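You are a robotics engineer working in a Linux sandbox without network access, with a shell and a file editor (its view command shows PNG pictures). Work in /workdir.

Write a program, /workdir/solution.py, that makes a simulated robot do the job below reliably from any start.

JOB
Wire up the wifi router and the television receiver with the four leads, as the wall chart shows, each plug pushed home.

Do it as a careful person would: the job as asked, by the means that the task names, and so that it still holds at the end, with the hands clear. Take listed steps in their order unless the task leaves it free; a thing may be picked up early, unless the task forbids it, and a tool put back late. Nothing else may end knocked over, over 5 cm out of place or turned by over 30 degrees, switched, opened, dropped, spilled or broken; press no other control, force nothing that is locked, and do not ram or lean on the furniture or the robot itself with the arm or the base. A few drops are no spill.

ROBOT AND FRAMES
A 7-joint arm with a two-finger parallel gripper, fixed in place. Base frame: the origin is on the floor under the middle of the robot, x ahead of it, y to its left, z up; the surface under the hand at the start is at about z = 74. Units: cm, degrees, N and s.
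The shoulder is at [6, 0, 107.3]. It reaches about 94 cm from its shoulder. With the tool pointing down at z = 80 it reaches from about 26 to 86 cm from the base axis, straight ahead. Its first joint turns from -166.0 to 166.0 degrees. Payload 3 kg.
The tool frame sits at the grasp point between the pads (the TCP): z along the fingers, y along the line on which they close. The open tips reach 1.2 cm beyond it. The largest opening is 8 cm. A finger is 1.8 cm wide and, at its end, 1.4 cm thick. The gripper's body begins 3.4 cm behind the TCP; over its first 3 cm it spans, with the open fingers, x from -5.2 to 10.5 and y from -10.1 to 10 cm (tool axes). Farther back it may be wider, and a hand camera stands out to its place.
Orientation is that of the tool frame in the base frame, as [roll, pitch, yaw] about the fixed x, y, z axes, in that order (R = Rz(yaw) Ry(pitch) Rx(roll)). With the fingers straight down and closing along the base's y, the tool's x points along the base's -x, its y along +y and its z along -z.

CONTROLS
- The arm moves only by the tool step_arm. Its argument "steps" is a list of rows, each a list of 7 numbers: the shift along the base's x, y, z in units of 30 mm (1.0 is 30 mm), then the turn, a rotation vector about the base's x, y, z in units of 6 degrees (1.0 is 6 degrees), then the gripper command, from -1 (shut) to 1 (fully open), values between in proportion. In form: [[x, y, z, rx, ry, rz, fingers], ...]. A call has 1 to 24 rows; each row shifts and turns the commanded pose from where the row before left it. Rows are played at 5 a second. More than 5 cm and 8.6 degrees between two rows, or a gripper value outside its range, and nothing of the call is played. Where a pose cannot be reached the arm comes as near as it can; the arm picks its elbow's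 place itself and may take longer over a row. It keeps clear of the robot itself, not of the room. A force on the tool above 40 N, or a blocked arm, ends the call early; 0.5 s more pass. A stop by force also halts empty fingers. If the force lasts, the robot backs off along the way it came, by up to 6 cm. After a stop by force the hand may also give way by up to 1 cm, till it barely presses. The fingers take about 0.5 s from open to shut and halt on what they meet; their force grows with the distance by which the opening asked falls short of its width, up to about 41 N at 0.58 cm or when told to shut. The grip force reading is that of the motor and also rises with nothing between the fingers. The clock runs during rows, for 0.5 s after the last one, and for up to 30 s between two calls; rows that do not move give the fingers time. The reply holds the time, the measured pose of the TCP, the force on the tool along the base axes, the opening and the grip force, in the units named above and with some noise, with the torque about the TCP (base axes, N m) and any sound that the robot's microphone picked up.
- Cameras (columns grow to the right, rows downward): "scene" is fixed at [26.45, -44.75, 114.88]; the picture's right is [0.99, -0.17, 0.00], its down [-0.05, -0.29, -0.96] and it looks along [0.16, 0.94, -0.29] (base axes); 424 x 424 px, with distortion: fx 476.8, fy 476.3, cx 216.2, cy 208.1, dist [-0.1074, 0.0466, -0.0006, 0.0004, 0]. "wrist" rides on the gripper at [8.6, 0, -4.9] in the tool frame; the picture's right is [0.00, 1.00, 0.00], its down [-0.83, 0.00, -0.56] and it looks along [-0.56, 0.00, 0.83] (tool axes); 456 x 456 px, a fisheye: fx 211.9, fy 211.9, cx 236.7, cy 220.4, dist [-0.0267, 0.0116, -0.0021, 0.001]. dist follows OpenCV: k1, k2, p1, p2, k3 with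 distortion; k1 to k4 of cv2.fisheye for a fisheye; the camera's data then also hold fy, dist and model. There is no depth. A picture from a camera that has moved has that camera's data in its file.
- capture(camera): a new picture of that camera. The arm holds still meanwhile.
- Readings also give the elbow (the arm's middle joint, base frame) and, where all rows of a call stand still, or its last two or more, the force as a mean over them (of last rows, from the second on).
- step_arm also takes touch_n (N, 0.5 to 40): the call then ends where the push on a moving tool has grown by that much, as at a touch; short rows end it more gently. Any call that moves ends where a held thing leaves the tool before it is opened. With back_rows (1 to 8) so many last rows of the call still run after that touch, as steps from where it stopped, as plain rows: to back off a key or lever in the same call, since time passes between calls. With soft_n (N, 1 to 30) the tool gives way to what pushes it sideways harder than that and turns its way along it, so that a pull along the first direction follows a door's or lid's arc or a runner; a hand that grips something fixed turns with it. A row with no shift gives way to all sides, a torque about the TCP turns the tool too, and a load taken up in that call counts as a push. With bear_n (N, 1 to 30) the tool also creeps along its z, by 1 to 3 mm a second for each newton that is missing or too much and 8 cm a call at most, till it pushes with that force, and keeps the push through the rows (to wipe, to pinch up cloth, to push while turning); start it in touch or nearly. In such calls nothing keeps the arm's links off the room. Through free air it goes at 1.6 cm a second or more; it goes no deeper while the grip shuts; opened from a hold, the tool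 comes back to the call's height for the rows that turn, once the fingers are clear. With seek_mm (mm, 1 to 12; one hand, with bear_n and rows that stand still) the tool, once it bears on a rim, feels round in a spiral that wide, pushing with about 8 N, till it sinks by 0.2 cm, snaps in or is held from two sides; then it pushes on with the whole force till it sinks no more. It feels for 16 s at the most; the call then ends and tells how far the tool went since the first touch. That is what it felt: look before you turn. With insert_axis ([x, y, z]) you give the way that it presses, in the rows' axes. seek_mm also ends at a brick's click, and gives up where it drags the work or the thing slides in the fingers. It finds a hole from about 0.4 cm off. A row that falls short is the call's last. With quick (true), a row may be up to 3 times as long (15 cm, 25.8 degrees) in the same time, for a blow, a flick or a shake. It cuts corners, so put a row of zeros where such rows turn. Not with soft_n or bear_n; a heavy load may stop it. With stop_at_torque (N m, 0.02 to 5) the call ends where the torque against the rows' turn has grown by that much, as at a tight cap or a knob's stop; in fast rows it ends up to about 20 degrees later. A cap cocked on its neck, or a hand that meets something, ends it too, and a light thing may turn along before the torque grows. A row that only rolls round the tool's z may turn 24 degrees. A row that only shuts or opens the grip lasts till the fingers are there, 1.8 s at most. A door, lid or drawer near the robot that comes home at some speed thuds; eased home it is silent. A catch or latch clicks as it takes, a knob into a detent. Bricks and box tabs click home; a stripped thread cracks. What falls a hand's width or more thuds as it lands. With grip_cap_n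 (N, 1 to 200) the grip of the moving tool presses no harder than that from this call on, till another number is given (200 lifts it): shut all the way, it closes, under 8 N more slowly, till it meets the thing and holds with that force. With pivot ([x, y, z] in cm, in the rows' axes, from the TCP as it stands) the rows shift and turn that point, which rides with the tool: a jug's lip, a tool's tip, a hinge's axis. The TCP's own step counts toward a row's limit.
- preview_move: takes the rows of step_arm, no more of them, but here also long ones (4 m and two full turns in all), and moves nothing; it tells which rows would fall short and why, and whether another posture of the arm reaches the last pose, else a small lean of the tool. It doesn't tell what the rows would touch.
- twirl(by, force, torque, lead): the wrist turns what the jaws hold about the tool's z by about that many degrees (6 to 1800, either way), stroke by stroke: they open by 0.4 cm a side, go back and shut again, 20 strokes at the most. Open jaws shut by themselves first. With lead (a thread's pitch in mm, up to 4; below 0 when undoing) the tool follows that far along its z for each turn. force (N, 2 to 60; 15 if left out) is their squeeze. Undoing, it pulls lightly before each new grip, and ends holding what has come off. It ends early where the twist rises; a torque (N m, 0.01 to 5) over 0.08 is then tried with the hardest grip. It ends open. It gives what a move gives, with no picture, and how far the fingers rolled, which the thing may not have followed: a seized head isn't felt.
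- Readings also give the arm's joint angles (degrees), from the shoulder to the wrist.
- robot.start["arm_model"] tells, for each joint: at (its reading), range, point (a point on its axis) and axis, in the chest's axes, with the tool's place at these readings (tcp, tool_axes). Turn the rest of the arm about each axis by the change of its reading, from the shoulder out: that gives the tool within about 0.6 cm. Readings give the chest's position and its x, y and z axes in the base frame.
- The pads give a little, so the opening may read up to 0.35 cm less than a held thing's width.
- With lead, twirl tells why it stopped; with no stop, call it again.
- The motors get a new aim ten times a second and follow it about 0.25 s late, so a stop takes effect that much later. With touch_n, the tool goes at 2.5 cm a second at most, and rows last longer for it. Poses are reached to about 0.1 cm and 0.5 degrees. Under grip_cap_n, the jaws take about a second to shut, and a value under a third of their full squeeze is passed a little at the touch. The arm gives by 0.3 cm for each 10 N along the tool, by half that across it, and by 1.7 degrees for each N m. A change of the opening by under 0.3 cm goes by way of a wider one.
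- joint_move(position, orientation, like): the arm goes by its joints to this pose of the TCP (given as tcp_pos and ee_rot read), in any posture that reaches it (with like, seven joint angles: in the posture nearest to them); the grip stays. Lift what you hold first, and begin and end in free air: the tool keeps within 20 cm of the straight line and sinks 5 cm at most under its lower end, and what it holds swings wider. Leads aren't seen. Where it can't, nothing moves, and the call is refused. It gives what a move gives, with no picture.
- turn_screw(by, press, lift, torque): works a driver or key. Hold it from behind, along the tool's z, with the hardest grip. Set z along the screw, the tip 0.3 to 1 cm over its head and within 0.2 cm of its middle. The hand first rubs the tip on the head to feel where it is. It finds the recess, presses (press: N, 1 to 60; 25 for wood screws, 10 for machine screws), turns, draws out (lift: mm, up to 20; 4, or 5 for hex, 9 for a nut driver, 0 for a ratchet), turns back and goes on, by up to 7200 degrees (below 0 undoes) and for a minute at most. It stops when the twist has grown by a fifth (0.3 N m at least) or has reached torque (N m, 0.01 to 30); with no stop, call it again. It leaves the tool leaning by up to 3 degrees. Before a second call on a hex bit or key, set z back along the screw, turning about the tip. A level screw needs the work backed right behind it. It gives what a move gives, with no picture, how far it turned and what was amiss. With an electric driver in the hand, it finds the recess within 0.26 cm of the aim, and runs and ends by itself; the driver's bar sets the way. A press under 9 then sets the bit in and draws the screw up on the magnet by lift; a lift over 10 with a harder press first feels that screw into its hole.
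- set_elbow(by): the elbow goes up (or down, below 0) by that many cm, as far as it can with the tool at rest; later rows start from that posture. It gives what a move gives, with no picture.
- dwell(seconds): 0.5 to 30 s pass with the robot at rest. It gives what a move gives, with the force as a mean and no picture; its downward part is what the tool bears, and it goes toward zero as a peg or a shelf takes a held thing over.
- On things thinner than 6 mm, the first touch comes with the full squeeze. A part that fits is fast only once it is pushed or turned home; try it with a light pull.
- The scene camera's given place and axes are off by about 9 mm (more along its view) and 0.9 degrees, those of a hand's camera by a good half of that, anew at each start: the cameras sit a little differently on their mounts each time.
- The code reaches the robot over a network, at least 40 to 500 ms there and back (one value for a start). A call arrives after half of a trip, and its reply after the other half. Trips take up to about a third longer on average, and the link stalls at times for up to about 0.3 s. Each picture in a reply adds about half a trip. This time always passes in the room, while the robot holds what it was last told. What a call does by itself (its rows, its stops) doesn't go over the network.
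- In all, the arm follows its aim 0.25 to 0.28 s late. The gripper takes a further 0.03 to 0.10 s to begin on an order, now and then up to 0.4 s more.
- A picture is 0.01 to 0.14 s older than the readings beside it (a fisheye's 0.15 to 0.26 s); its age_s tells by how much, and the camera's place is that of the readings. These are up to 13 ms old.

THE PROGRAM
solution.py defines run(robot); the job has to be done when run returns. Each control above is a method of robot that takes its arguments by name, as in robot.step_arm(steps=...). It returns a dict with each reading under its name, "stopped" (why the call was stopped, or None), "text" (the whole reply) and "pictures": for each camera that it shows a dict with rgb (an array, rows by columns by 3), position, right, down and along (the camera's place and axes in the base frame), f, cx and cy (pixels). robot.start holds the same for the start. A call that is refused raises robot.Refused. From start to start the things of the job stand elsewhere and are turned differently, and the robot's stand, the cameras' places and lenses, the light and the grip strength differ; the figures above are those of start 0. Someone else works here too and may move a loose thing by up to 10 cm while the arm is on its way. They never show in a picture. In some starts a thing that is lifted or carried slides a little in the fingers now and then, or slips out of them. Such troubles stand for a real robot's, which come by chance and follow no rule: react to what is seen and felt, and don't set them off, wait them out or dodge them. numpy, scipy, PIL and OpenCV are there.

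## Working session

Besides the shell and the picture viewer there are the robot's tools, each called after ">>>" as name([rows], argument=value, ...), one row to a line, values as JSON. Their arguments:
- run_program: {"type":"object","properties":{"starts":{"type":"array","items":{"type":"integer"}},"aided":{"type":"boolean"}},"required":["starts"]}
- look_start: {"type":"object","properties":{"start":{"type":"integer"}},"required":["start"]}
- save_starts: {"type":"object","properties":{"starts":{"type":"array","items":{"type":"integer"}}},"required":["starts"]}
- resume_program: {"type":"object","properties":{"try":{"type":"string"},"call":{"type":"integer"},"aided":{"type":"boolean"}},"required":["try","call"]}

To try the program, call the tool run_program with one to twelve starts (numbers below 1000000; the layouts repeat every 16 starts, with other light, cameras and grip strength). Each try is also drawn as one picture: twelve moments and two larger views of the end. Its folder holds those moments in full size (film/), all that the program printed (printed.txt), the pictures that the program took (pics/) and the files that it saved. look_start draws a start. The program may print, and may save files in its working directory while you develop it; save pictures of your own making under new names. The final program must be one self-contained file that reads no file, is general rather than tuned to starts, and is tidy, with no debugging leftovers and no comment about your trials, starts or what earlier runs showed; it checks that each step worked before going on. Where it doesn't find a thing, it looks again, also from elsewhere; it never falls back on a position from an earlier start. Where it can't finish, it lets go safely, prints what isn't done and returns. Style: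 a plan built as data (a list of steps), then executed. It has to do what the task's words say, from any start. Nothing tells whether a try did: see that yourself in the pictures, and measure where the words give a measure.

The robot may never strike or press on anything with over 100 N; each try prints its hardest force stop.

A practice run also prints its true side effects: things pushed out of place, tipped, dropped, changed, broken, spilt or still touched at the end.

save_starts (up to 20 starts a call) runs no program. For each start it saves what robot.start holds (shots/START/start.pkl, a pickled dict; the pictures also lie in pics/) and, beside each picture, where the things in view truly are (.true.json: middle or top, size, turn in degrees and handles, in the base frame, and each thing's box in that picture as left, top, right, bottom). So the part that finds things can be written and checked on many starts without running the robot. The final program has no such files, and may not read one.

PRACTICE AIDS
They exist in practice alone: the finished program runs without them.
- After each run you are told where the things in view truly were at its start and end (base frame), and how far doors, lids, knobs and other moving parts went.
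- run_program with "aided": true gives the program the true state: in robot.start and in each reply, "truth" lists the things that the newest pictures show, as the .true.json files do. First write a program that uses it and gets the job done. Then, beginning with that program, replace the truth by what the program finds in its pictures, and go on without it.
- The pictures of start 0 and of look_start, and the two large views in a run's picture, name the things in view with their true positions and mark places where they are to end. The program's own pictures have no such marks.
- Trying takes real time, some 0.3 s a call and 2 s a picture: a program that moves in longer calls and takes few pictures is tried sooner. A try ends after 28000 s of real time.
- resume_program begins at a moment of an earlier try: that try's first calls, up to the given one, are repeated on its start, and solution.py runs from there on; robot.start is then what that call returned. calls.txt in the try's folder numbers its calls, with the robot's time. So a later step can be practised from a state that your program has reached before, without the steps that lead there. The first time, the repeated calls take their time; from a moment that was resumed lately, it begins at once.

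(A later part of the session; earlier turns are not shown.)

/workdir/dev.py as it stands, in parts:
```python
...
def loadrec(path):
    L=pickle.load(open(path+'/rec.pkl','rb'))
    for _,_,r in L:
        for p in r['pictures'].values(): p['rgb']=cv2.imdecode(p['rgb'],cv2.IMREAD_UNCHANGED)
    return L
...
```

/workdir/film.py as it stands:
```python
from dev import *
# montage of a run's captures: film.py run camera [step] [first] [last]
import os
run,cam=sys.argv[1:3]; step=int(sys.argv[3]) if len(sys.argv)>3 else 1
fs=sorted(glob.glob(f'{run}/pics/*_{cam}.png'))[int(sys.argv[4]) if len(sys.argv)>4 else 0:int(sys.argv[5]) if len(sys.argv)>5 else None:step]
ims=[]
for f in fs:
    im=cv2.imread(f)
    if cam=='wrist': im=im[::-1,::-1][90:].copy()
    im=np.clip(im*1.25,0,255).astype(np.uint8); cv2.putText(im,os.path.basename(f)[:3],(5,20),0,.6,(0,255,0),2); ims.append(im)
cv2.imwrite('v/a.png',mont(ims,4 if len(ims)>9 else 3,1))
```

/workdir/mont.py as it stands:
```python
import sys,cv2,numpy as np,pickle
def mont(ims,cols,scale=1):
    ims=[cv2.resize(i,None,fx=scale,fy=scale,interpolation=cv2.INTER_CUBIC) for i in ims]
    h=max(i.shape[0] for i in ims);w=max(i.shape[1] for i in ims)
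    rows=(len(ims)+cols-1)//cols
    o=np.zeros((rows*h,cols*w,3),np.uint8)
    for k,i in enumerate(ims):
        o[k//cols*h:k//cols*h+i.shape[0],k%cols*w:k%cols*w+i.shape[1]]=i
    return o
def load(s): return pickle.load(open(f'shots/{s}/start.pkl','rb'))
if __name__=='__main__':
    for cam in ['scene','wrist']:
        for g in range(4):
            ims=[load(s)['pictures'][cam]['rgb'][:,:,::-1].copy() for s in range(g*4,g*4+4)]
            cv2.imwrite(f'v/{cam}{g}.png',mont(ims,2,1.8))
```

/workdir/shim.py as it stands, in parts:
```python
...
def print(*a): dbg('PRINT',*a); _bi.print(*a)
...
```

>>> run_program(starts=[9,1,2,6,8,11,14,15], aided=true)

```text
start 9: the program ran to its end; ended at 715 s after 347 calls; force stops 0; side effects: none; picture: runs/010_start9/film.png
truly, at the start (base frame, cm): yellow lead middle [48.2, 21.8, 74.3]; yellow plug middle [47.8, 39.6, 74.7], turned -46.0 degrees; yellow plug middle [66.0, 21.0, 74.7], turned -46.0 degrees; blue lead middle [25.2, 44.5, 74.3]; blue plug middle [21.3, 61.9, 74.7], turned -34.0 degrees; blue plug middle [42.7, 47.2, 74.7], turned -34.0 degrees; red lead middle [26.6, 49.3, 74.3]; red plug middle [27.9, 59.5, 74.6], turned -40.0 degrees; red plug middle [36.4, 52.4, 74.6], turned -40.0 degrees; black lead middle [50.7, 23.9, 74.3]; black plug middle [54.4, 33.4, 74.6], turned -54.0 degrees; black plug middle [60.9, 24.5, 74.6], turned -54.0 degrees
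truly, at the end (base frame, cm): yellow lead middle [30.6, 55.2, 75.4]; yellow plug middle [29.9, 72.7, 77.6], turned -45.0 degrees; yellow plug middle [48.3, 54.3, 77.6], turned -45.0 degrees; blue lead middle [56.3, 29.4, 75.4]; blue plug middle [55.4, 47.2, 77.6], turned -45.0 degrees; blue plug middle [73.8, 28.9, 77.6], turned -45.0 degrees; red lead middle [34.7, 55.6, 76.3]; red plug middle [36.9, 65.5, 77.5], turned -45.0 degrees; red plug middle [44.7, 57.7, 77.6], turned -45.0 degrees; black lead middle [56.7, 33.6, 76.7]; black plug middle [58.8, 43.6, 77.6], turned -45.0 degrees; black plug middle [66.6, 35.8, 77.6], turned -45.0 degrees

start 1: the program ran to its end; ended at 609 s after 348 calls; force stops 0; side effects: none; picture: runs/010_start1/film.png
truly, at the start (base frame, cm): yellow lead middle [52.1, 13.1, 74.3]; yellow plug middle [48.7, 30.5, 74.7], turned -36.0 degrees; yellow plug middle [69.8, 15.3, 74.7], turned -36.0 degrees; blue lead middle [28.1, 27.5, 73.3]; blue plug middle [20.5, 43.6, 74.7], turned -22.0 degrees; blue plug middle [44.6, 33.8, 74.7], turned -22.0 degrees; red lead middle [28.8, 37.4, 74.3]; red plug middle [28.5, 47.6, 74.6], turned -31.0 degrees; red plug middle [38.0, 42.0, 74.6], turned -31.0 degrees; black lead middle [58.5, 17.9, 74.3]; black plug middle [57.1, 28.0, 74.6], turned -25.0 degrees; black plug middle [67.1, 23.4, 74.6], turned -25.0 degrees
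truly, at the end (base frame, cm): yellow lead middle [30.6, 48.0, 75.5]; yellow plug middle [29.9, 65.7, 77.6], turned -45.0 degrees; yellow plug middle [48.3, 47.3, 77.7], turned -45.0 degrees; blue lead middle [56.2, 22.4, 75.5]; blue plug middle [55.4, 40.2, 77.6], turned -45.0 degrees; blue plug middle [73.8, 21.8, 77.6], turned -45.0 degrees; red lead middle [34.7, 48.5, 76.7]; red plug middle [36.9, 58.5, 77.6], turned -45.0 degrees; red plug middle [44.7, 50.7, 77.6], turned -45.0 degrees; black lead middle [56.6, 26.6, 76.7]; black plug middle [58.8, 36.5, 77.6], turned -45.0 degrees; black plug middle [66.6, 28.7, 77.6], turned -45.0 degrees

start 2: the program ran to its end; ended at 678 s after 391 calls; force stops 1, the hardest at 40 N; side effects: none; picture: runs/010_start2/film.png
truly, at the start (base frame, cm): yellow lead middle [41.7, 28.1, 74.3]; yellow plug middle [45.1, 45.6, 74.7], turned -58.0 degrees; yellow plug middle [58.9, 23.6, 74.7], turned -58.0 degrees; blue lead middle [21.8, 46.9, 74.3]; blue plug middle [20.6, 64.9, 74.7], turned -43.0 degrees; blue plug middle [39.4, 47.0, 74.7], turned -44.0 degrees; red lead middle [20.6, 45.4, 74.6]; red plug middle [19.1, 55.6, 74.6], turned -24.0 degrees; red plug middle [29.5, 50.7, 74.6], turned -26.0 degrees; black lead middle [48.2, 28.5, 74.3]; black plug middle [50.8, 38.4, 74.6], turned -47.0 degrees; black plug middle [58.3, 30.3, 74.6], turned -47.0 degrees
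truly, at the end (base frame, cm): yellow lead middle [23.5, 55.2, 75.4]; yellow plug middle [22.9, 72.7, 77.6], turned -45.0 degrees; yellow plug middle [41.3, 54.3, 77.6], turned -45.0 degrees; blue lead middle [49.2, 29.4, 75.5]; blue plug middle [48.3, 47.2, 77.6], turned -45.0 degrees; blue plug middle [66.7, 28.9, 77.6], turned -45.0 degrees; red lead middle [27.6, 55.6, 76.6]; red plug middle [29.8, 65.5, 77.6], turned -45.0 degrees; red plug middle [37.6, 57.8, 77.6], turned -45.0 degrees; black lead middle [49.6, 33.6, 76.6]; black plug middle [51.7, 43.6, 77.6], turned -45.0 degrees; black plug middle [59.5, 35.8, 77.6], turned -45.0 degrees

start 6: the program ran to its end; ended at 851 s after 459 calls; force stops 0; side effects: none; picture: runs/010_start6/film.png
truly, at the start (base frame, cm): yellow lead middle [27.6, 25.0, 74.1]; yellow plug middle [27.5, 42.7, 74.7], turned -47.0 degrees; yellow plug middle [45.4, 23.8, 74.7], turned -46.0 degrees; blue lead middle [13.9, 42.3, 74.3]; blue plug middle [14.2, 60.1, 74.7], turned -48.0 degrees; blue plug middle [31.6, 40.8, 74.7], turned -48.0 degrees; red lead middle [16.5, 54.1, 74.3]; red plug middle [20.1, 64.2, 74.6], turned -54.0 degrees; red plug middle [26.5, 55.2, 74.6], turned -54.0 degrees; black lead middle [34.1, 35.1, 74.3]; black plug middle [37.6, 45.3, 74.6], turned -56.0 degrees; black plug middle [43.7, 36.2, 74.6], turned -56.0 degrees
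truly, at the end (base frame, cm): yellow lead middle [13.1, 58.5, 75.4]; yellow plug middle [12.3, 76.2, 77.6], turned -44.0 degrees; yellow plug middle [30.6, 57.9, 77.6], turned -44.0 degrees; blue lead middle [38.6, 33.1, 75.4]; blue plug middle [37.7, 50.8, 77.6], turned -45.0 degrees; blue plug middle [56.1, 32.4, 77.6], turned -45.0 degrees; red lead middle [16.8, 59.2, 76.7]; red plug middle [19.2, 69.1, 77.7], turned -45.0 degrees; red plug middle [27.0, 61.2, 77.6], turned -44.0 degrees; black lead middle [39.7, 36.5, 76.8]; black plug middle [41.1, 47.1, 77.7], turned -45.0 degrees; black plug middle [48.9, 39.3, 77.6], turned -45.0 degrees

start 8: the program ran to its end; ended at 783 s after 391 calls; force stops 0; side effects: none; picture: runs/010_start8/film.png
truly, at the start (base frame, cm): yellow lead middle [45.5, 17.6, 74.4]; yellow plug middle [44.6, 35.4, 74.8], turned -44.0 degrees; yellow plug middle [63.3, 17.3, 74.7], turned -44.0 degrees; blue lead middle [13.7, 39.1, 74.1]; blue plug middle [17.9, 56.4, 74.7], turned -61.0 degrees; blue plug middle [30.7, 33.7, 74.7], turned -61.0 degrees; red lead middle [27.0, 38.8, 74.3]; red plug middle [24.8, 48.8, 74.6], turned -20.0 degrees; red plug middle [35.2, 45.0, 74.6], turned -20.0 degrees; black lead middle [40.4, 29.4, 74.3]; black plug middle [41.8, 39.5, 74.6], turned -41.0 degrees; black plug middle [50.1, 32.3, 74.6], turned -41.0 degrees; blue face cloth middle [70.1, -18.6, 75.5], its own corners [[64.1, -11.0, 74.3], [71.9, -12.9, 74.1], [79.4, -23.2, 74.3], [60.9, -23.7, 74.1]], 31% lying open
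truly, at the end (base frame, cm): yellow lead middle [23.7, 47.9, 75.4]; yellow plug middle [22.9, 65.7, 77.6], turned -45.0 degrees; yellow plug middle [41.2, 47.3, 77.6], turned -45.0 degrees; blue lead middle [49.0, 22.5, 75.4]; blue plug middle [48.3, 40.2, 77.6], turned -45.0 degrees; blue plug middle [66.7, 21.8, 77.6], turned -45.0 degrees; red lead middle [27.7, 48.5, 76.7]; red plug middle [29.8, 58.5, 77.6], turned -45.0 degrees; red plug middle [37.6, 50.7, 77.6], turned -45.0 degrees; black lead middle [49.6, 26.6, 76.6]; black plug middle [51.7, 36.5, 77.6], turned -45.0 degrees; black plug middle [59.5, 28.7, 77.6], turned -45.0 degrees

start 11: the program ran to its end; ended at 542 s after 299 calls; force stops 0; side effects: none; picture: runs/010_start11/film.png
truly, at the start (base frame, cm): yellow lead middle [46.6, 20.7, 74.3]; yellow plug middle [46.3, 35.1, 74.7], turned -50.0 degrees; yellow plug middle [63.0, 15.1, 74.7], turned -50.0 degrees; blue lead middle [21.5, 39.8, 74.3]; blue plug middle [16.0, 56.7, 74.7], turned -29.0 degrees; blue plug middle [38.8, 44.1, 74.7], turned -29.0 degrees; red lead middle [19.2, 43.4, 74.3]; red plug middle [23.4, 52.6, 74.6], turned -57.0 degrees; red plug middle [29.4, 43.4, 74.6], turned -57.0 degrees; black lead middle [36.2, 20.9, 74.3]; black plug middle [41.2, 29.9, 74.6], turned -62.0 degrees; black plug middle [46.4, 20.2, 74.7], turned -62.0 degrees
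truly, at the end (base frame, cm): yellow lead middle [23.0, 46.4, 75.4]; yellow plug middle [22.9, 65.7, 77.6], turned -45.0 degrees; yellow plug middle [37.8, 31.1, 74.8], turned -96.0 degrees; blue lead middle [21.5, 39.8, 74.3]; blue plug middle [16.0, 56.7, 74.7], turned -29.0 degrees; blue plug middle [38.8, 44.1, 74.7], turned -29.0 degrees; red lead middle [27.7, 48.7, 76.1]; red plug middle [29.8, 58.5, 77.6], turned -45.0 degrees; red plug middle [37.6, 50.7, 77.6], turned -45.0 degrees; black lead middle [49.6, 26.6, 76.6]; black plug middle [51.7, 36.5, 77.6], turned -45.0 degrees; black plug middle [59.5, 28.7, 77.6], turned -45.0 degrees
NOT DONE yellow cannot make out the blue lead

start 14: the program crashed; ended at 23 s after 9 calls; force stops 0; side effects: none; picture: runs/010_start14/film.png
truly, at the start (base frame, cm): yellow lead middle [32.4, 26.3, 74.3]; yellow plug middle [31.7, 44.1, 74.7], turned -45.0 degrees; yellow plug middle [50.2, 25.8, 74.7], turned -45.0 degrees; blue lead middle [14.2, 54.8, 74.3]; blue plug middle [13.0, 70.7, 74.7], turned -48.0 degrees; blue plug middle [30.5, 51.6, 74.7], turned -48.0 degrees; red lead middle [8.5, 43.9, 74.3]; red plug middle [14.4, 52.3, 74.7], turned -68.0 degrees; red plug middle [18.6, 42.1, 74.6], turned -68.0 degrees; black lead middle [31.6, 29.2, 74.3]; black plug middle [32.7, 39.4, 74.6], turned -39.0 degrees; black plug middle [41.3, 32.5, 74.6], turned -39.0 degrees
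truly, at the end (base frame, cm): yellow lead middle [32.4, 26.3, 74.3]; yellow plug middle [31.7, 44.1, 74.7], turned -45.0 degrees; yellow plug middle [50.2, 25.8, 74.7], turned -45.0 degrees; blue lead middle [14.2, 54.8, 74.3]; blue plug middle [13.0, 70.7, 74.7], turned -48.0 degrees; blue plug middle [30.5, 51.6, 74.7], turned -48.0 degrees; red lead middle [8.5, 43.9, 74.3]; red plug middle [14.4, 52.3, 74.7], turned -68.0 degrees; red plug middle [18.6, 42.1, 74.6], turned -68.0 degrees; black lead middle [31.6, 29.2, 74.3]; black plug middle [32.7, 39.4, 74.6], turned -39.0 degrees; black plug middle [41.3, 32.5, 74.6], turned -39.0 degrees
Traceback (most recent call last):
  File "solution.py", line 1335, in run
    try: _run(rec)
         ~~~~^^^^^
  File "solution.py", line 1253, in run
    job.measure_sockets()
    ~~~~~~~~~~~~~~~~~~~^^
  File "solution.py", line 1309, in g
    r=f(self,*a)
  File "solution.py", line 1018, in measure_sockets
    raise Trouble("the sockets do not show")
<run_path>.Trouble: the sockets do not show

start 15: the program ran to its end; ended at 628 s after 324 calls; force stops 0; side effects: none; picture: runs/010_start15/film.png
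truly, at the start (base frame, cm): yellow lead middle [39.9, 24.6, 74.3]; yellow plug middle [40.8, 41.9, 74.7], turned -50.0 degrees; yellow plug middle [58.7, 22.1, 74.7], turned -58.0 degrees; blue lead middle [12.9, 41.2, 74.2]; blue plug middle [14.3, 58.9, 74.7], turned -52.0 degrees; blue plug middle [30.5, 38.6, 74.7], turned -52.0 degrees; red lead middle [23.2, 44.8, 74.3]; red plug middle [24.0, 55.0, 74.6], turned -37.0 degrees; red plug middle [32.8, 48.4, 74.6], turned -37.0 degrees; black lead middle [36.0, 23.8, 74.6]; black plug middle [43.6, 31.5, 74.6], turned -74.0 degrees; black plug middle [45.3, 19.5, 74.7], turned -82.0 degrees
truly, at the end (base frame, cm): yellow lead middle [20.0, 51.6, 75.4]; yellow plug middle [19.3, 69.2, 77.5], turned -44.0 degrees; yellow plug middle [37.7, 50.8, 77.6], turned -44.0 degrees; blue lead middle [45.4, 26.1, 75.4]; blue plug middle [44.8, 43.7, 77.6], turned -45.0 degrees; blue plug middle [63.2, 25.3, 77.5], turned -45.0 degrees; red lead middle [24.1, 52.0, 76.6]; red plug middle [26.3, 62.0, 77.6], turned -45.0 degrees; red plug middle [34.1, 54.2, 77.6], turned -45.0 degrees; black lead middle [46.0, 30.1, 76.8]; black plug middle [48.2, 40.1, 77.6], turned -45.0 degrees; black plug middle [55.9, 32.3, 77.6], turned -45.0 degrees
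```

```bash
cd /workdir; for s in 9 2 11; do echo "== $s"; cut -c1-230 runs/010_start$s/dbg.txt; done
```

```text
== 9
bench [52.88, 51.76, 74.06] shoulder [3.5, -69.8]
[37 68s] scene red -23,-12,0.7/5,-0,-1 -12,-11,0.6/5,0,1 | bla 14,-12,0.6/-10,-0,21 25,-13,0.6/-9,-1,-4 | yel 5,-12,0.8/-1,1,-1 31,-13,0.8/-1,0,-3 | blu -29,-15,0.8/11,1,11 -4,-10,0.8/10,1,6 []
[46 88s] picked red 1 gap 1.22 N 40.7 [-12.09, -11.1, 0.62] [5.0, -1.0, -2.0] err ([0.01, 0.11, 0.08], 0, 90)
[49 94s] carried gap 1.21 held [-0.28, 0.0, 0.82] [0.0, 0.0, -0.0] true-held ([-0.04, -0.11, 0.0], 91)
     ! 53 the tool went since the first touch: [0.46, 0.41, 0.03]
     ! 53 heard: snap
     ! 53 stopped in row 2: it sank and bears again, or is held from two sides; the commanded pose is now the measured one
[53 109s] inserted panel POWER [-0.04, 0.01, -0.0]
[70 136s] scene red -23,-11,0.6/39,-1,-3 IN | bla 14,-12,0.6/-10,-0,21 25,-13,0.6/-10,-2,-4 | yel 5,-12,0.8/-1,1,-1 31,-13,0.8/-1,0,-3 | blu -29,-15,0.8/11,0,11 -4,-10,0.7/10,0,5 []
[79 158s] picked red 0 gap 1.2 N 40.7 [-23.23, -11.44, 0.61] [39.0, -2.0, -1.0] err ([0.05, 0.06, 0.07], 0, 90)
[82 164s] carried gap 1.2 held [-0.08, 0.0, 0.96] [-0.0, -0.0, 0.0] true-held ([-0.01, 0.03, -0.01], 91)
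     ! 86 the tool went since the first touch: [0.44, 0.48, 0.06]
     ! 86 heard: snap
     ! 86 stopped in row 2: it sank and bears again, or is held from two sides; the commanded pose is now the measured one
[86 174s] inserted router POWER [-0.04, -0.14, -0.14]
[103 201s] scene red IN IN | bla 14,-12,0.5/-9,-1,20 25,-13,0.6/-10,-1,-4 | yel 5,-12,0.7/-1,2,-1 31,-13,0.8/-1,1,-3 | blu -29,-15,0.8/11,0,11 -4,-10,0.8/11,1,6 []
[112 220s] picked black 0 gap 2.03 N 41.0 [14.09, -11.61, 0.52] [-9.0, -1.0, 5.0] err ([0.03, 0.3, -0.02], 0, 90)
[115 226s] carried gap 2.03 held [-0.27, -0.0, 0.92] [-0.0, 0.0, -0.0] true-held ([0.01, -0.24, -0.04], 91)
     ! 119 the tool went since the first touch: [0.45, 0.45, 0.05]
     ! 119 heard: snap
     ! 119 stopped in row 2: it sank and bears again, or is held from two sides; the commanded pose is now the measured one
[119 237s] inserted panel SCREEN [-0.02, 0.18, -0.0]
[136 265s] scene red IN IN | bla IN 25,-13,0.6/-49,-1,-0 | yel 5,-12,0.8/-1,1,-1 31,-13,0.8/-1,1,-2 | blu -29,-15,0.8/11,1,10 -4,-10,0.8/11,1,6 []
[145 285s] picked black 1 gap 2.01 N 41.5 [25.1, -12.48, 0.55] [-49.0, -3.0, 1.0] err ([0.22, 0.21, 0.01], 0, 90)
[148 292s] carried gap 2.0 held [-0.32, -0.0, 0.93] [-0.0, -0.0, 0.0] true-held ([0.02, -0.28, 0.05], 90)
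     ! 152 the tool went since the first touch: [0.44, 0.47, 0.03]
     ! 152 heard: snap
     ! 152 stopped in row 2: it sank and bears again, or is held from two sides; the commanded pose is now the measured one
[152 303s] inserted receiver VIDEO [-0.02, 0.15, -0.01]
[169 330s] scene red IN IN | bla IN IN | yel 5,-12,0.8/-1,1,-2 31,-13,0.7/-2,-0,-3 | blu -29,-15,0.8/11,1,10 -4,-10,0.8/10,1,6 []
[178 348s] picked yellow 0 gap 1.52 N 41.2 [5.07, -12.35, 0.8] [-1.0, -1.0, 1.0] err ([0.06, -0.15, 0.16], 0, 90)
[183 373s] carried gap 1.51 held [-0.16, 0.0, 0.88] [-0.0, 0.0, -0.0] true-held ([-0.04, 0.15, -0.01], 91)
     ! 187 the tool went since the first touch: [0.43, 0.47, 0.04]
     ! 187 heard: snap
     ! 187 stopped in row 2: it sank and bears again, or is held from two sides; the commanded pose is now the measured one
[187 384s] inserted router WAN [-0.05, -0.04, -0.06]
[204 411s] scene red IN IN | bla IN IN | yel IN 5,-16,0.8/-59,-0,-2 | blu -29,-14,0.7/8,-0,10 -4,-10,0.8/11,1,7 ['yel>blu', 'yel>blu']
[213 430s] picked yellow 1 gap 1.53 N 41.3 [4.97, -16.02, 0.75] [-59.0, -3.0, 0.0] err ([-0.04, -0.01, 0.01], 0, 89)
[216 440s] carried gap 1.53 held [-0.38, 0.0, 0.7] [-0.0, 0.0, -0.0] true-held ([0.03, 0.11, -0.0], 90)
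     ! 220 the tool went since the first touch: [0.38, 0.42, 0.02]
     ! 220 heard: snap
     ! 220 stopped in row 2: it sank and bears again, or is held from two sides; the commanded pose is now the measured one
[220 451s] inserted panel WIFI [-0.03, -0.0, -0.0]
[237 479s] scene red IN IN | bla IN IN | yel IN IN | blu -29,-14,0.7/9,-2,9 -4,-10,0.7/11,-0,6 ['yel>blu']
   hindered blue 1 move blue [-1.4, 5.1, 11.2, 16.7, 6.9, 3.0]
[237 479s] drag ('blue', [-2.1, -22.1, 1.3], -7, 4.0, [34.0, 0.0])
   dragged to [32.2, -22.3, 1.6]
[260 537s] scene red IN IN | bla IN IN | yel IN IN | blu -7,-15,0.8/45,2,10 30,-10,0.8/1,1,-10 ['yel>blu']
[269 557s] picked blue 1 gap 1.53 N 40.7 [29.55, -10.46, 0.69] [1.0, -2.0, 1.0] err ([-0.0, -0.04, 0.05], 0, 90)
[272 563s] carried gap 1.53 held [-0.22, 0.0, 0.68] [-0.0, 0.0, 0.0] true-held ([-0.05, 0.02, 0.02], 91)
     ! 276 the tool went since the first touch: [0.42, 0.42, 0.06]
     ! 276 heard: snap
     ! 276 stopped in row 2: it sank and bears again, or is held from two sides; the commanded pose is now the measured one
[276 575s] inserted receiver LAN [-0.01, 0.12, -0.07]
[292 600s] scene red IN IN | bla IN IN | yel IN IN | blu -7,-15,0.8/45,3,8 IN ['yel>blu']
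   hindered blue 0 move blue [-0.9, 5.7, 9.5, 12.8, 3.5, -3.0]
[292 600s] drag ('blue', [-3.4, -17.6, 1.3], 49, 0.3, [5.8, -1.6])
   dragged to [2.3, -19.3, 1.7]
[313 643s] scene red IN IN | bla IN IN | yel IN IN | blu -1,-16,0.7/49,1,3 IN []
[322 662s] picked blue 0 gap 1.53 N 40.8 [-1.18, -16.23, 0.69] [48.0, -2.0, 0.0] err ([0.1, 0.0, 0.05], 0, 90)
[325 670s] carried gap 1.53 held [-0.35, -0.0, 0.7] [0.0, 0.0, 0.0] true-held ([-0.03, 0.16, -0.09], 90)
     ! 329 the tool went since the first touch: [0.4, 0.42, 0.04]
     ! 329 heard: snap
     ! 329 stopped in row 2: it sank and bears again, or is held from two sides; the commanded pose is now the measured one
[329 682s] inserted panel FILMS [0.0, -0.02, 0.03]
[346 709s] scene red IN IN | bla IN IN | yel IN IN | blu IN IN []
== 2
bench [45.83, 51.75, 73.99] shoulder [8.5, -64.7]
[37 54s] scene red -22,-16,0.7/21,1,-4 -11,-12,0.7/18,0,-11 | bla 13,-6,0.5/-4,1,30 24,-6,0.5/-3,2,11 | yel 4,-5,0.7/-11,1,9 29,-11,0.7/-14,0,-2 | blu -27,-9,0.9/2,2,4 -1,-8,0.8/1,3,1 ['red>blu', 'red>blu']
[46 71s] picked black 0 gap 2.04 N 26.0 [12.98, -5.63, 0.52] [-2.0, -3.0, 5.0] err ([0.02, 0.29, -0.1], 0, 90)
[49 76s] carried gap 2.04 held [-0.23, -0.0, 0.81] [-0.0, 0.0, -0.0] true-held ([0.02, -0.37, 0.06], 91)
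     ! 53 the tool went since the first touch: [0.41, 0.41, 0.04]
     ! 53 heard: snap
     ! 53 stopped in row 2: it sank and bears again, or is held from two sides; the commanded pose is now the measured one
[53 89s] inserted panel SCREEN [-0.05, 0.23, -0.02]
[70 111s] scene red -22,-16,0.7/21,-0,-3 -11,-12,0.7/18,0,-9 | bla IN 24,-6,0.5/-19,3,19 | yel 4,-5,0.7/-11,2,10 29,-11,0.7/-13,0,-2 | blu -27,-9,0.9/2,2,3 -1,-8,0.8/2,3,1 ['red>blu', 'red>blu']
[79 129s] picked black 1 gap 2.0 N 25.7 [23.8, -5.81, 0.52] [-18.0, -0.0, 11.0] err ([0.09, 0.25, -0.09], 0, 90)
[82 134s] carried gap 2.0 held [-0.21, 0.0, 0.98] [0.0, -0.0, 0.0] true-held ([-0.05, -0.28, 0.12], 89)
     ! 86 the tool went since the first touch: [0.43, 0.49, 0.03]
     ! 86 heard: snap
     ! 86 stopped in row 2: it sank and bears again, or is held from two sides; the commanded pose is now the measured one
[86 143s] inserted receiver VIDEO [-0.06, 0.21, 0.01]
[103 164s] scene red -22,-16,0.6/21,0,-4 -11,-12,0.7/18,1,-9 | bla IN IN | yel 4,-5,0.7/-11,2,10 29,-11,0.7/-14,-0,-1 | blu -27,-9,0.9/2,2,2 -1,-8,0.8/2,3,1 ['red>blu', 'red>blu']
[112 180s] picked red 1 gap 1.25 N 26.0 [-10.74, -12.2, 0.63] [18.0, -1.0, -2.0] err ([0.05, 0.09, 0.02], -1, 90)
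[115 185s] carried gap 1.25 held [-0.14, 0.0, 1.0] [0.0, -0.0, -0.0] true-held ([0.01, -0.01, 0.04], 91)
     ! 119 the tool went since the first touch: [0.45, 0.51, 0.04]
     ! 119 heard: snap
     ! 119 stopped in row 2: it sank and bears again, or is held from two sides; the commanded pose is now the measured one
[119 194s] inserted panel POWER [-0.07, -0.02, -0.01]
[136 216s] scene red -23,-15,0.6/54,-1,-2 IN | bla IN IN | yel 4,-5,0.7/-11,2,10 29,-11,0.7/-14,-1,-0 | blu -27,-9,0.8/2,2,4 -1,-8,0.8/1,4,2 []
     ! 145 stopped in row 1: the force on the tool passed its limit at 40 N (the readings are from after the stop); the commanded pose is now the measured one
[145 233s] picked red 0 gap 1.24 N 26.2 [-23.34, -14.82, 0.56] [55.0, -1.0, -1.0] err ([-0.02, 0.09, -0.05], 0, 90)
[148 240s] carried gap 1.24 held [-0.26, -0.0, 0.71] [-0.0, -0.0, 0.0] true-held ([-0.04, -0.03, 0.09], 91)
     ! 152 the tool went since the first touch: [0.46, 0.49, 0.03]
     ! 152 heard: snap
     ! 152 stopped in row 2: it sank and bears again, or is held from two sides; the commanded pose is now the measured one
[152 249s] inserted router POWER [-0.07, -0.07, -0.03]
[169 270s] scene red IN IN | bla IN IN | yel 4,-5,0.8/-11,2,10 29,-11,0.7/-14,0,-1 | blu -27,-9,0.9/2,3,3 -1,-8,0.8/2,3,2 []
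   hindered yellow 0 move blue [1.4, -0.4, 11.3, 22.2, 6.9, 3.0]
[169 270s] drag ('blue', [-21.0, -24.6, 1.3], 71, 4.0, [-3.5, -2.0])
   dragged to [-24.5, -26.7, 1.5]
[191 311s] scene red IN IN | bla IN IN | yel 4,-5,0.7/-11,2,10 29,-11,0.7/-14,0,1 | blu -28,-11,0.8/-15,2,5 -2,-9,0.9/-13,4,16 []
   hindered yellow 0 move yellow [1.4, -0.4, 11.3, 22.2, 6.9, 3.0]
[191 311s] drag ('yellow', [2.8, -9.4, 1.3], -13, 4.0, [-0.0, -4.0])
   dragged to [2.8, -13.4, 1.6]
[213 351s] scene red IN IN | bla IN IN | yel 4,-9,0.7/-13,2,6 29,-11,0.7/-14,0,0 | blu -28,-11,0.8/-15,1,5 -2,-9,0.9/-15,3,3 []
[222 367s] picked yellow 0 gap 1.53 N 26.3 [3.8, -8.99, 0.78] [-14.0, -0.0, -6.0] err ([0.03, -0.1, 0.07], 0, 90)
[227 390s] carried gap 1.53 held [-0.26, 0.0, 0.86] [-0.0, 0.0, 0.0] true-held ([0.0, 0.13, 0.06], 91)
     ! 231 the tool went since the first touch: [0.58, 0.65, 0.04]
     ! 231 heard: snap
     ! 231 stopped in row 2: it sank and bears again, or is held from two sides; the commanded pose is now the measured one
[231 399s] inserted router WAN [-0.07, -0.07, -0.02]
[248 420s] scene red IN IN | bla IN IN | yel IN 5,-15,0.8/-56,3,0 | blu -28,-11,0.8/-15,1,6 -2,-9,0.8/-14,3,6 ['yel>blu', 'yel>blu']
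[257 435s] picked yellow 1 gap 1.55 N 25.8 [4.92, -14.58, 0.68] [-56.0, 0.0, -1.0] err ([-0.05, 0.04, -0.04], 0, 90)
[260 444s] carried gap 1.55 held [-0.21, 0.0, 0.6] [-0.0, -0.0, 0.0] true-held ([-0.04, 0.01, -0.03], 90)
     ! 264 the tool went since the first touch: [0.44, 0.47, 0.02]
     ! 264 heard: snap
     ! 264 stopped in row 2: it sank and bears again, or is held from two sides; the commanded pose is now the measured one
[264 453s] inserted panel WIFI [-0.07, 0.06, 0.02]
[281 475s] scene red IN IN | bla IN IN | yel IN IN | blu -28,-11,0.8/-15,1,6 -2,-9,0.7/-13,0,4 ['yel>blu']
   hindered blue 1 move blue [-1.3, 3.8, 9.7, 18.0, 6.7, 3.0]
[281 475s] drag ('blue', [-5.2, -22.1, 1.3], -29, 4.0, [34.0, 0.0])
   dragged to [29.0, -22.2, 1.5]
[303 526s] scene red IN IN | bla IN IN | yel IN IN | blu -7,-16,0.9/62,15,9 28,-9,0.8/14,-0,-11 ['yel>blu']
[312 542s] picked blue 1 gap 1.53 N 25.6 [27.88, -9.28, 0.7] [14.0, -1.0, -3.0] err ([0.07, 0.02, -0.02], 0, 90)
[315 547s] carried gap 1.53 held [-0.2, 0.0, 0.73] [1.0, 0.0, 0.0] true-held ([-0.02, 0.08, 0.07], 91)
     ! 319 the tool went since the first touch: [0.44, 0.47, 0.02]
     ! 319 heard: snap
     ! 319 stopped in row 2: it sank and bears again, or is held from two sides; the commanded pose is now the measured one
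[319 558s] inserted receiver LAN [-0.06, 0.1, -0.0]
[335 578s] scene red IN IN | bla IN IN | yel IN IN | blu -7,-16,0.9/63,12,8 IN ['yel>blu']
   hindered blue 0 move blue [-1.1, 5.5, 7.2, 11.7, 1.7, -3.0]
[335 578s] drag ('blue', [-0.4, -19.8, 1.3], 57, 0.3, [4.2, -4.2])
   dragged to [3.8, -24.0, 1.6]
[357 614s] scene red IN IN | bla IN IN | yel IN IN | blu -3,-19,0.8/55,1,11 IN []
[366 628s] picked blue 0 gap 1.53 N 26.1 [-2.9, -19.18, 0.73] [55.0, -2.0, 0.0] err ([0.05, -0.04, 0.02], 0, 90)
[369 637s] carried gap 1.53 held [-0.25, -0.0, 0.83] [0.0, 0.0, 0.0] true-held ([0.0, 0.02, 0.09], 90)
     ! 373 the tool went since the first touch: [0.41, 0.41, 0.01]
     ! 373 heard: snap
     ! 373 stopped in row 2: it sank and bears again, or is held from two sides; the commanded pose is now the measured one
[373 652s] inserted panel FILMS [-0.04, 0.01, -0.0]
[390 674s] scene red IN IN | bla IN IN | yel IN IN | blu IN IN []
== 11
bench [45.73, 44.75, 73.99] shoulder [3.6, -59.7]
[37 57s] scene red -21,-10,0.7/-12,1,-2 -11,-12,0.7/-12,0,8 | bla 7,-14,0.5/-16,-2,-25 18,-17,0.6/-16,2,15 | yel 7,-7,0.8/-5,1,-2 33,-9,0.7/-6,0,-5 | blu -30,-13,0.8/17,1,10 -4,-5,0.8/15,1,3 ['yel>bla']
[46 76s] picked red 1 gap 1.23 N 42.1 [-10.63, -12.41, 0.64] [-12.0, -2.0, -0.0] err ([-0.03, 0.09, 0.03], 0, 90)
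[49 81s] carried gap 1.22 held [-0.08, -0.0, 0.78] [-0.0, 0.0, -0.0] true-held ([0.02, -0.03, -0.03], 90)
     ! 53 the tool went since the first touch: [0.48, 0.47, 0.03]
     ! 53 heard: snap
     ! 53 stopped in row 2: it sank and bears again, or is held from two sides; the commanded pose is now the measured one
[53 91s] inserted panel POWER [0.07, -0.02, 0.05]
[70 114s] scene red -22,-9,0.7/26,1,-6 IN | bla 7,-14,0.4/-16,-2,-27 18,-17,0.5/-15,2,16 | yel 7,-7,0.7/-5,1,-1 33,-9,0.7/-7,-0,-5 | blu -30,-13,0.8/17,1,10 -5,-5,0.8/15,-0,3 ['yel>bla']
[79 133s] picked red 0 gap 1.22 N 41.9 [-21.98, -9.17, 0.62] [26.0, -2.0, -1.0] err ([-0.07, 0.08, 0.02], 0, 90)
[82 138s] carried gap 1.22 held [-0.1, 0.0, 0.82] [0.0, 0.0, -0.0] true-held ([-0.0, -0.01, 0.04], 91)
     ! 86 the tool went since the first touch: [0.43, 0.45, 0.03]
     ! 86 heard: snap
     ! 86 stopped in row 2: it sank and bears again, or is held from two sides; the commanded pose is now the measured one
[86 147s] inserted router POWER [0.05, -0.0, -0.01]
[103 169s] scene red IN IN | bla 7,-14,0.5/-16,-2,-25 18,-17,0.5/-16,1,16 | yel 7,-7,0.8/-5,1,-2 33,-9,0.7/-6,0,-7 | blu -30,-13,0.8/17,1,10 -5,-5,0.8/15,0,3 ['yel>bla']
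   hindered black 1 move yellow [-0.5, 11.1, 4.1, 10.6, 6.4, 3.0]
[103 169s] drag ('yellow', [13.4, -16.9, 1.3], -49, 4.0, [19.1, -11.0])
   dragged to [32.4, -27.9, 1.6]
[126 218s] scene red IN IN | bla 7,-14,0.6/-17,1,-21 21,-19,0.6/-33,1,-6 | yel 18,-21,1.3/30,-3,-3 39,-10,0.8/54,4,-8 | blu -30,-13,0.8/17,1,10 -4,-5,0.8/15,1,3 ['yel>bla']
   hindered black 1 move yellow [0.4, 11.4, 3.5, 8.4, 4.7, 3.0]
[126 218s] drag ('yellow', [20.4, -26.7, 1.3], 14, 4.0, [7.7, 2.1])
   dragged to [28.0, -24.7, 1.6]
[148 260s] scene red IN IN | bla 7,-14,0.6/-17,1,-21 21,-19,0.5/-32,-1,-6 | yel 26,-19,0.8/28,2,1 39,-9,0.8/86,11,-4 | blu -30,-13,0.8/17,1,10 -4,-5,0.8/15,0,3 []
[157 279s] picked black 1 gap 2.04 N 42.4 [20.75, -18.73, 0.47] [-32.0, -3.0, 3.0] err ([0.09, 0.27, -0.13], 0, 90)
[160 287s] carried gap 2.03 held [-0.14, -0.0, 0.8] [0.0, -0.0, -0.0] true-held ([-0.06, -0.22, 0.07], 91)
     ! 164 the tool went since the first touch: [0.5, 0.42, 0.03]
     ! 164 heard: snap
     ! 164 stopped in row 2: it sank and bears again, or is held from two sides; the commanded pose is now the measured one
[164 296s] inserted receiver VIDEO [0.04, 0.12, -0.03]
[181 319s] scene red IN IN | bla 7,-12,0.6/44,-1,-16 IN | yel 26,-19,0.8/28,1,1 39,-9,0.8/86,11,-4 | blu -30,-13,0.8/17,1,10 -4,-5,0.8/15,1,3 []
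[190 336s] picked black 0 gap 2.0 N 42.1 [6.96, -11.98, 0.49] [43.0, -2.0, -17.0] err ([-0.19, 0.16, -0.11], 0, 90)
[193 342s] carried gap 2.0 held [-0.23, -0.0, 0.79] [-0.0, -0.0, -0.0] true-held ([0.02, -0.29, -0.0], 90)
     ! 197 the tool went since the first touch: [0.5, 0.46, 0.03]
     ! 197 heard: snap
     ! 197 stopped in row 2: it sank and bears again, or is held from two sides; the commanded pose is now the measured one
[197 352s] inserted panel SCREEN [0.05, 0.21, 0.03]
[213 374s] scene red IN IN | bla IN IN | yel 26,-19,0.8/28,1,3 39,-9,0.9/86,10,-4 | blu -30,-13,0.8/17,1,12 -5,-5,0.8/15,0,3 []
[222 391s] picked yellow 0 gap 1.57 N 42.2 [25.5, -19.07, 0.74] [28.0, -1.0, 3.0] err ([-0.04, -0.14, 0.04], 0, 90)
[228 423s] carried gap 1.52 held [-0.16, -0.0, 0.71] [-0.0, 0.0, 0.0] true-held ([-0.01, 0.03, 0.04], 90)
     ! 232 the tool went since the first touch: [0.63, 0.6, 0.04]
     ! 232 heard: snap
     ! 232 stopped in row 2: it sank and bears again, or is held from two sides; the commanded pose is now the measured one
[232 433s] inserted router WAN [0.03, 0.07, 0.04]
[248 454s] scene red IN IN | bla IN IN | yel IN -0,-18,0.7/-41,4,0 | blu -30,-13,0.8/16,1,10 -4,-5,0.8/15,1,3 ['yel>blu', 'yel>blu']
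   hindered yellow 1 move yellow [-1.3, 9.5, 2.4, 9.3, 3.9, 3.0]
[248 454s] drag ('yellow', [-15.2, -18.1, 1.3], 31, 4.0, [5.8, 1.6])
   dragged to [-9.6, -16.6, 1.6]
PRINT NOT DONE yellow cannot make out the blue lead
```

View /workdir/runs/010_start9/film.png

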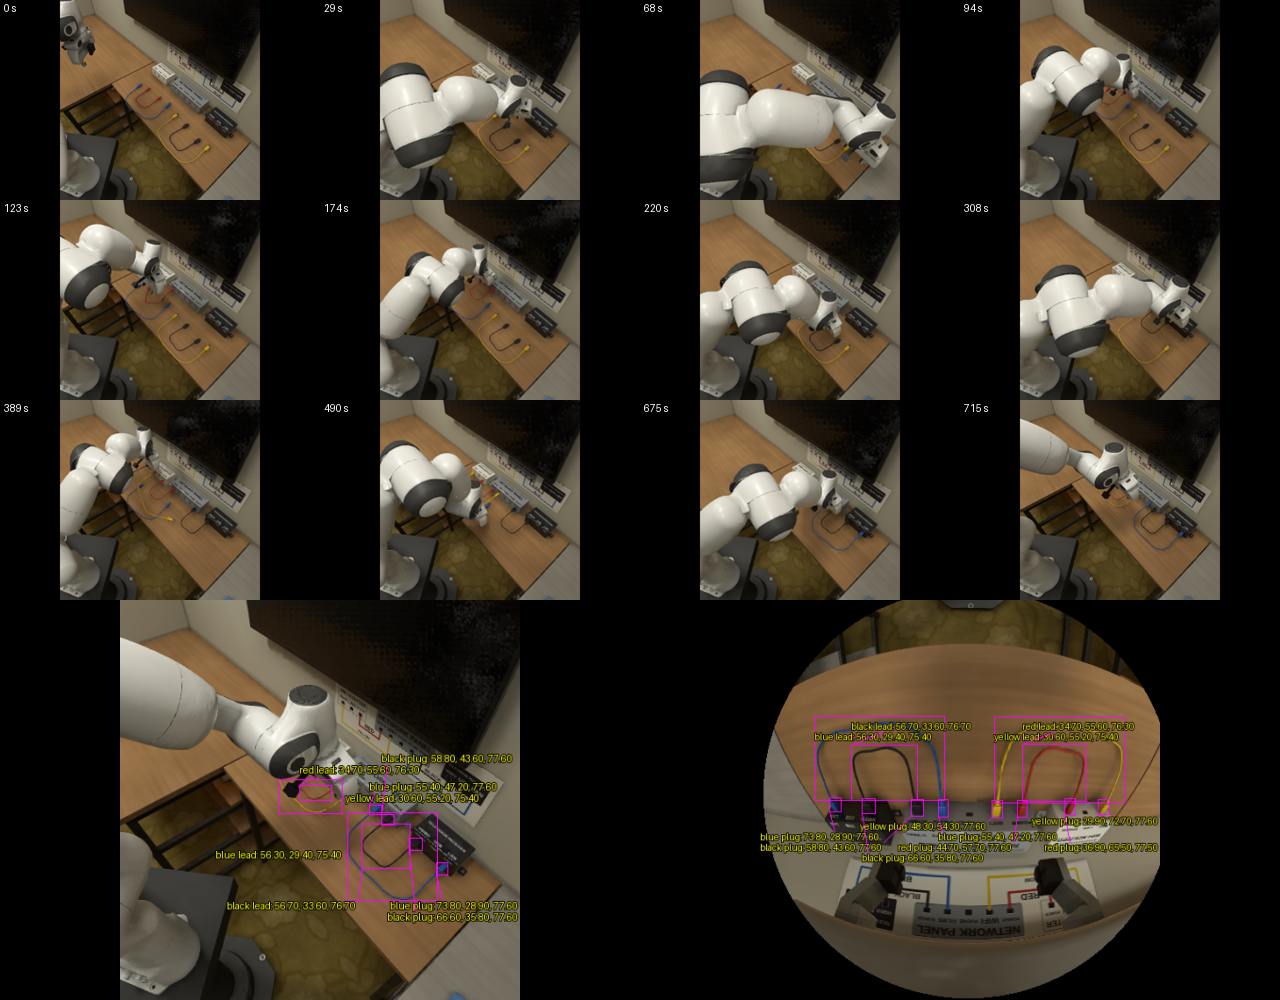

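```bash
cd /workdir && for s in 1 6 8 15; do echo "== $s"; grep -v -e 'heard: snap' -e 'since the first' -e 'it sank' -e carried -e inserted -e ' scene ' runs/010_start$s/dbg.txt | cut -c1-150; done
python - <<'EOF'
from dev import *
L=loadrec('runs/010_start2')
for i in range(142,148):
    n,k,r=L[i]; print(i,n,{a:b for a,b in k.items() if a!='steps'},r['tcp_pos'],r['ee_rot'],r['force'],r['finger_gap'],r['gripper_force'])
print(L[145][2]['text'])
EOF
python film.py runs/010_start14 wrist
```

```text
== 1
bench [52.89, 44.71, 74.02] shoulder [-1.6, -64.8]
[46 71s] picked black 0 gap 2.04 N 25.4 [14.68, -8.6, 0.52] [21.0, -3.0, 5.0] err ([-0.11, 0.23, -0.06], 1, 90)
   hindered black 1 move black [4.8, -1.1, 14.1, 18.8, 6.2, 3.0]
[69 108s] drag ('black', [20.6, -13.9, 1.3], -36, 4.0, [-2.0, -3.5])
   dragged to [18.5, -17.3, 1.5]
[99 165s] picked black 1 gap 2.01 N 25.9 [23.61, -8.35, 0.5] [-28.0, -3.0, 10.0] err ([0.12, 0.28, -0.07], 1, 90)
[132 216s] picked red 0 gap 1.22 N 25.8 [-19.26, -15.05, 0.65] [14.0, -2.0, -2.0] err ([0.03, 0.14, 0.08], 0, 90)
[165 271s] picked red 1 gap 1.22 N 26.3 [-7.78, -11.13, 0.61] [-38.0, -2.0, 2.0] err ([0.06, 0.11, 0.04], 0, 90)
   hindered yellow 0 move yellow [-0.3, 7.8, 7.6, 14.1, 7.1, 3.0]
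[189 308s] drag ('yellow', [7.9, -17.5, 1.3], 9, 4.0, [4.2, -4.2])
   dragged to [12.1, -21.7, 1.5]
[220 364s] picked yellow 0 gap 1.55 N 26.6 [11.36, -17.34, 0.78] [7.0, -1.0, -0.0] err ([0.03, -0.09, 0.1], 0, 90)
[255 439s] picked yellow 1 gap 1.55 N 26.4 [6.1, -15.84, 0.82] [-60.0, -5.0, -3.0] err ([-0.14, -0.0, 0.05], -1, 86)
[288 495s] picked blue 1 gap 1.53 N 25.9 [1.89, -13.51, 0.73] [20.0, -2.0, -2.0] err ([0.12, -0.01, 0.05], 0, 90)
[323 561s] picked blue 0 gap 1.57 N 25.6 [-4.85, -22.93, 0.75] [68.0, -2.0, -1.0] err ([0.09, -0.03, 0.07], 0, 90)
== 6
bench [35.1, 55.41, 74.02] shoulder [18.6, -59.8]
[46 78s] picked red 1 gap 1.24 N 34.9 [-6.07, -6.12, 0.62] [-9.0, -1.0, 1.0] err ([-0.14, 0.12, 0.05], 0, 90)
   hindered red 0 move red [3.1, -1.0, 14.3, 22.9, 7.1, 3.0]
[69 116s] drag ('red', [-15.3, -15.6, 1.3], 50, 4.0, [6.9, -4.0])
   dragged to [-8.3, -19.5, 1.5]
[100 182s] picked red 0 gap 1.21 N 35.8 [-15.78, -13.36, 0.62] [50.0, -1.0, -1.0] err ([-0.24, 0.09, 0.05], 1, 90)
[132 240s] picked black 1 gap 2.02 N 35.0 [19.6, -7.25, 0.53] [-12.0, -3.0, 2.0] err ([-0.07, 0.25, -0.05], -1, 90)
   hindered black 0 move black [3.5, -0.4, 9.2, 22.3, 7.2, 3.0]
[155 277s] drag ('black', [12.1, -12.4, 1.3], 25, 4.0, [5.2, -3.0])
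   dragged to [17.4, -15.2, 1.5]
[186 339s] picked black 0 gap 2.01 N 34.9 [11.43, -6.83, 0.52] [9.0, -3.0, 2.0] err ([-0.18, 0.24, -0.05], 0, 90)
[219 394s] picked yellow 0 gap 1.54 N 34.5 [3.44, -14.47, 0.78] [-2.0, -0.0, 4.0] err ([-0.18, -0.11, 0.1], 0, 90)
   hindered yellow 1 move yellow [-0.7, 7.5, 3.0, 9.4, 0.3, 3.0]
[245 451s] drag ('yellow', [-13.1, -19.9, 1.3], 67, 4.0, [-10.4, -6.0])
   dragged to [-23.5, -25.8, 1.6]
   hindered yellow 1 move yellow [-1.0, 10.1, 4.3, 7.8, 2.9, 3.0]
[267 497s] drag ('yellow', [-12.0, -27.0, 1.3], -58, 4.0, [3.9, 1.0])
   dragged to [-8.0, -25.9, 1.6]
[298 556s] picked yellow 1 gap 1.54 N 34.6 [0.06, -17.23, 0.81] [-38.0, -4.0, 2.0] err ([-0.17, -0.04, 0.03], 0, 87)
   hindered blue 1 move blue [-1.1, 7.9, 6.9, 11.6, 4.5, -3.0]
[350 642s] drag ('blue', [-2.6, -22.3, 1.3], 34, 4.0, [32.0, 0.0])
   dragged to [29.7, -22.4, 1.6]
[381 711s] picked blue 1 gap 1.53 N 34.6 [26.64, -14.4, 0.72] [17.0, -2.0, 1.0] err ([-0.11, 0.02, 0.04], 0, 90)
   hindered blue 0 move blue [-0.9, 6.2, 7.0, 11.7, 2.8, -3.0]
[404 750s] drag ('blue', [-3.8, -18.3, 1.3], 55, 0.3, [5.8, -1.6])
   dragged to [2.1, -19.9, 1.6]
[434 804s] picked blue 0 gap 1.54 N 35.7 [-1.68, -17.41, 0.73] [54.0, -1.0, 1.0] err ([-0.07, -0.07, 0.05], 0, 90)
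== 8
bench [45.81, 44.76, 74.01] shoulder [3.5, -59.8]
   hindered black 1 move yellow [2.3, 0.3, 8.9, 21.8, 7.5, 3.0]
[37 64s] drag ('yellow', [5.8, -12.0, 1.3], 0, 4.0, [12.0, 0.0])
   dragged to [17.9, -12.1, 1.5]
[68 132s] picked black 1 gap 2.03 N 36.4 [11.82, -5.4, 0.5] [4.0, -3.0, -4.0] err ([-0.03, 0.38, -0.09], 0, 90)
   hindered black 0 move black [6.9, -0.4, 7.4, 19.5, 4.1, 3.0]
[92 176s] drag ('black', [10.7, -15.5, 1.3], 51, 4.0, [-0.5, -1.9])
   dragged to [10.1, -17.4, 1.6]
[122 238s] picked black 0 gap 2.03 N 36.0 [5.13, -14.51, 0.43] [62.0, -3.0, -4.0] err ([-0.21, 0.18, -0.16], 0, 90)
[154 297s] picked red 0 gap 1.21 N 35.9 [-17.68, -11.88, 0.64] [25.0, -2.0, -1.0] err ([0.03, 0.12, 0.04], 0, 90)
[186 358s] picked red 1 gap 1.2 N 36.5 [-8.01, -6.73, 0.63] [-19.0, -1.0, -0.0] err ([0.02, 0.1, 0.04], 0, 90)
   hindered yellow 0 move yellow [-1.1, 2.4, 8.4, 19.5, 7.2, -3.0]
[210 399s] drag ('yellow', [16.3, -17.5, 1.3], -3, 0.3, [-8.5, -8.5])
   dragged to [7.8, -26.0, 1.6]
[241 462s] picked yellow 0 gap 1.5 N 36.0 [9.39, -16.1, 0.74] [-13.0, 1.0, -5.0] err ([-0.05, -0.0, 0.05], -1, 90)
[276 544s] picked yellow 1 gap 1.54 N 35.9 [4.62, -15.83, 0.72] [-54.0, -2.0, -2.0] err ([-0.16, -0.01, -0.07], 0, 89)
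[309 608s] picked blue 1 gap 1.54 N 35.7 [-2.92, -18.46, 0.76] [-16.0, -1.0, 2.0] err ([0.01, -0.02, 0.07], 0, 90)
   hindered blue 0 move blue [-0.7, 5.0, 4.8, 12.3, 2.0, -3.0]
[335 672s] drag ('blue', [-4.3, -18.0, 1.3], 63, 0.3, [7.7, -2.1])
   dragged to [3.4, -20.0, 1.6]
[366 731s] picked blue 0 gap 1.53 N 35.6 [-2.34, -17.13, 0.68] [60.0, -1.0, 2.0] err ([0.02, 0.03, -0.01], 0, 90)
== 15
bench [42.22, 48.29, 74.0] shoulder [8.5, -59.8]
[46 84s] picked red 0 gap 1.2 N 22.8 [-17.67, -8.03, 0.64] [8.0, -1.0, 1.0] err ([-0.04, 0.09, 0.04], 0, 90)
[78 144s] picked red 1 gap 1.23 N 23.2 [-7.1, -6.13, 0.62] [-20.0, -1.0, 1.0] err ([0.0, 0.09, 0.02], 0, 90)
[110 202s] picked black 0 gap 2.04 N 22.1 [12.92, -10.7, 0.63] [-30.0, 1.0, 35.0] err ([0.08, 0.2, 0.03], -1, 90)
[143 264s] picked black 1 gap 2.05 N 23.4 [23.76, -17.01, 0.48] [-66.0, -3.0, -7.0] err ([0.11, 0.19, -0.11], 0, 90)
[176 324s] picked yellow 0 gap 1.54 N 23.1 [3.4, -5.64, 0.75] [-5.0, 1.0, 5.0] err ([-0.11, -0.12, 0.06], 0, 90)
[211 400s] picked yellow 1 gap 1.55 N 22.3 [4.65, -12.98, 0.83] [-52.0, -5.0, -1.0] err ([-0.2, -0.03, 0.03], 0, 86)
[244 463s] picked blue 1 gap 1.54 N 23.1 [-1.51, -15.19, 0.71] [-7.0, -1.0, 2.0] err ([0.0, 0.02, 0.02], 1, 90)
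   hindered blue 0 move blue [-0.8, 5.2, 5.6, 12.1, 2.0, -3.0]
[270 520s] drag ('blue', [-4.8, -18.2, 1.3], 64, 0.3, [7.7, -2.1])
   dragged to [2.9, -20.1, 1.7]
[300 578s] picked blue 0 gap 1.54 N 22.7 [-2.87, -17.48, 0.69] [63.0, -2.0, 2.0] err ([-0.01, 0.06, -0.0], 1, 90)Traceback (most recent call last):
  File "<stdin>", line 4, in <module>
KeyError: 'tcp_pos'
```

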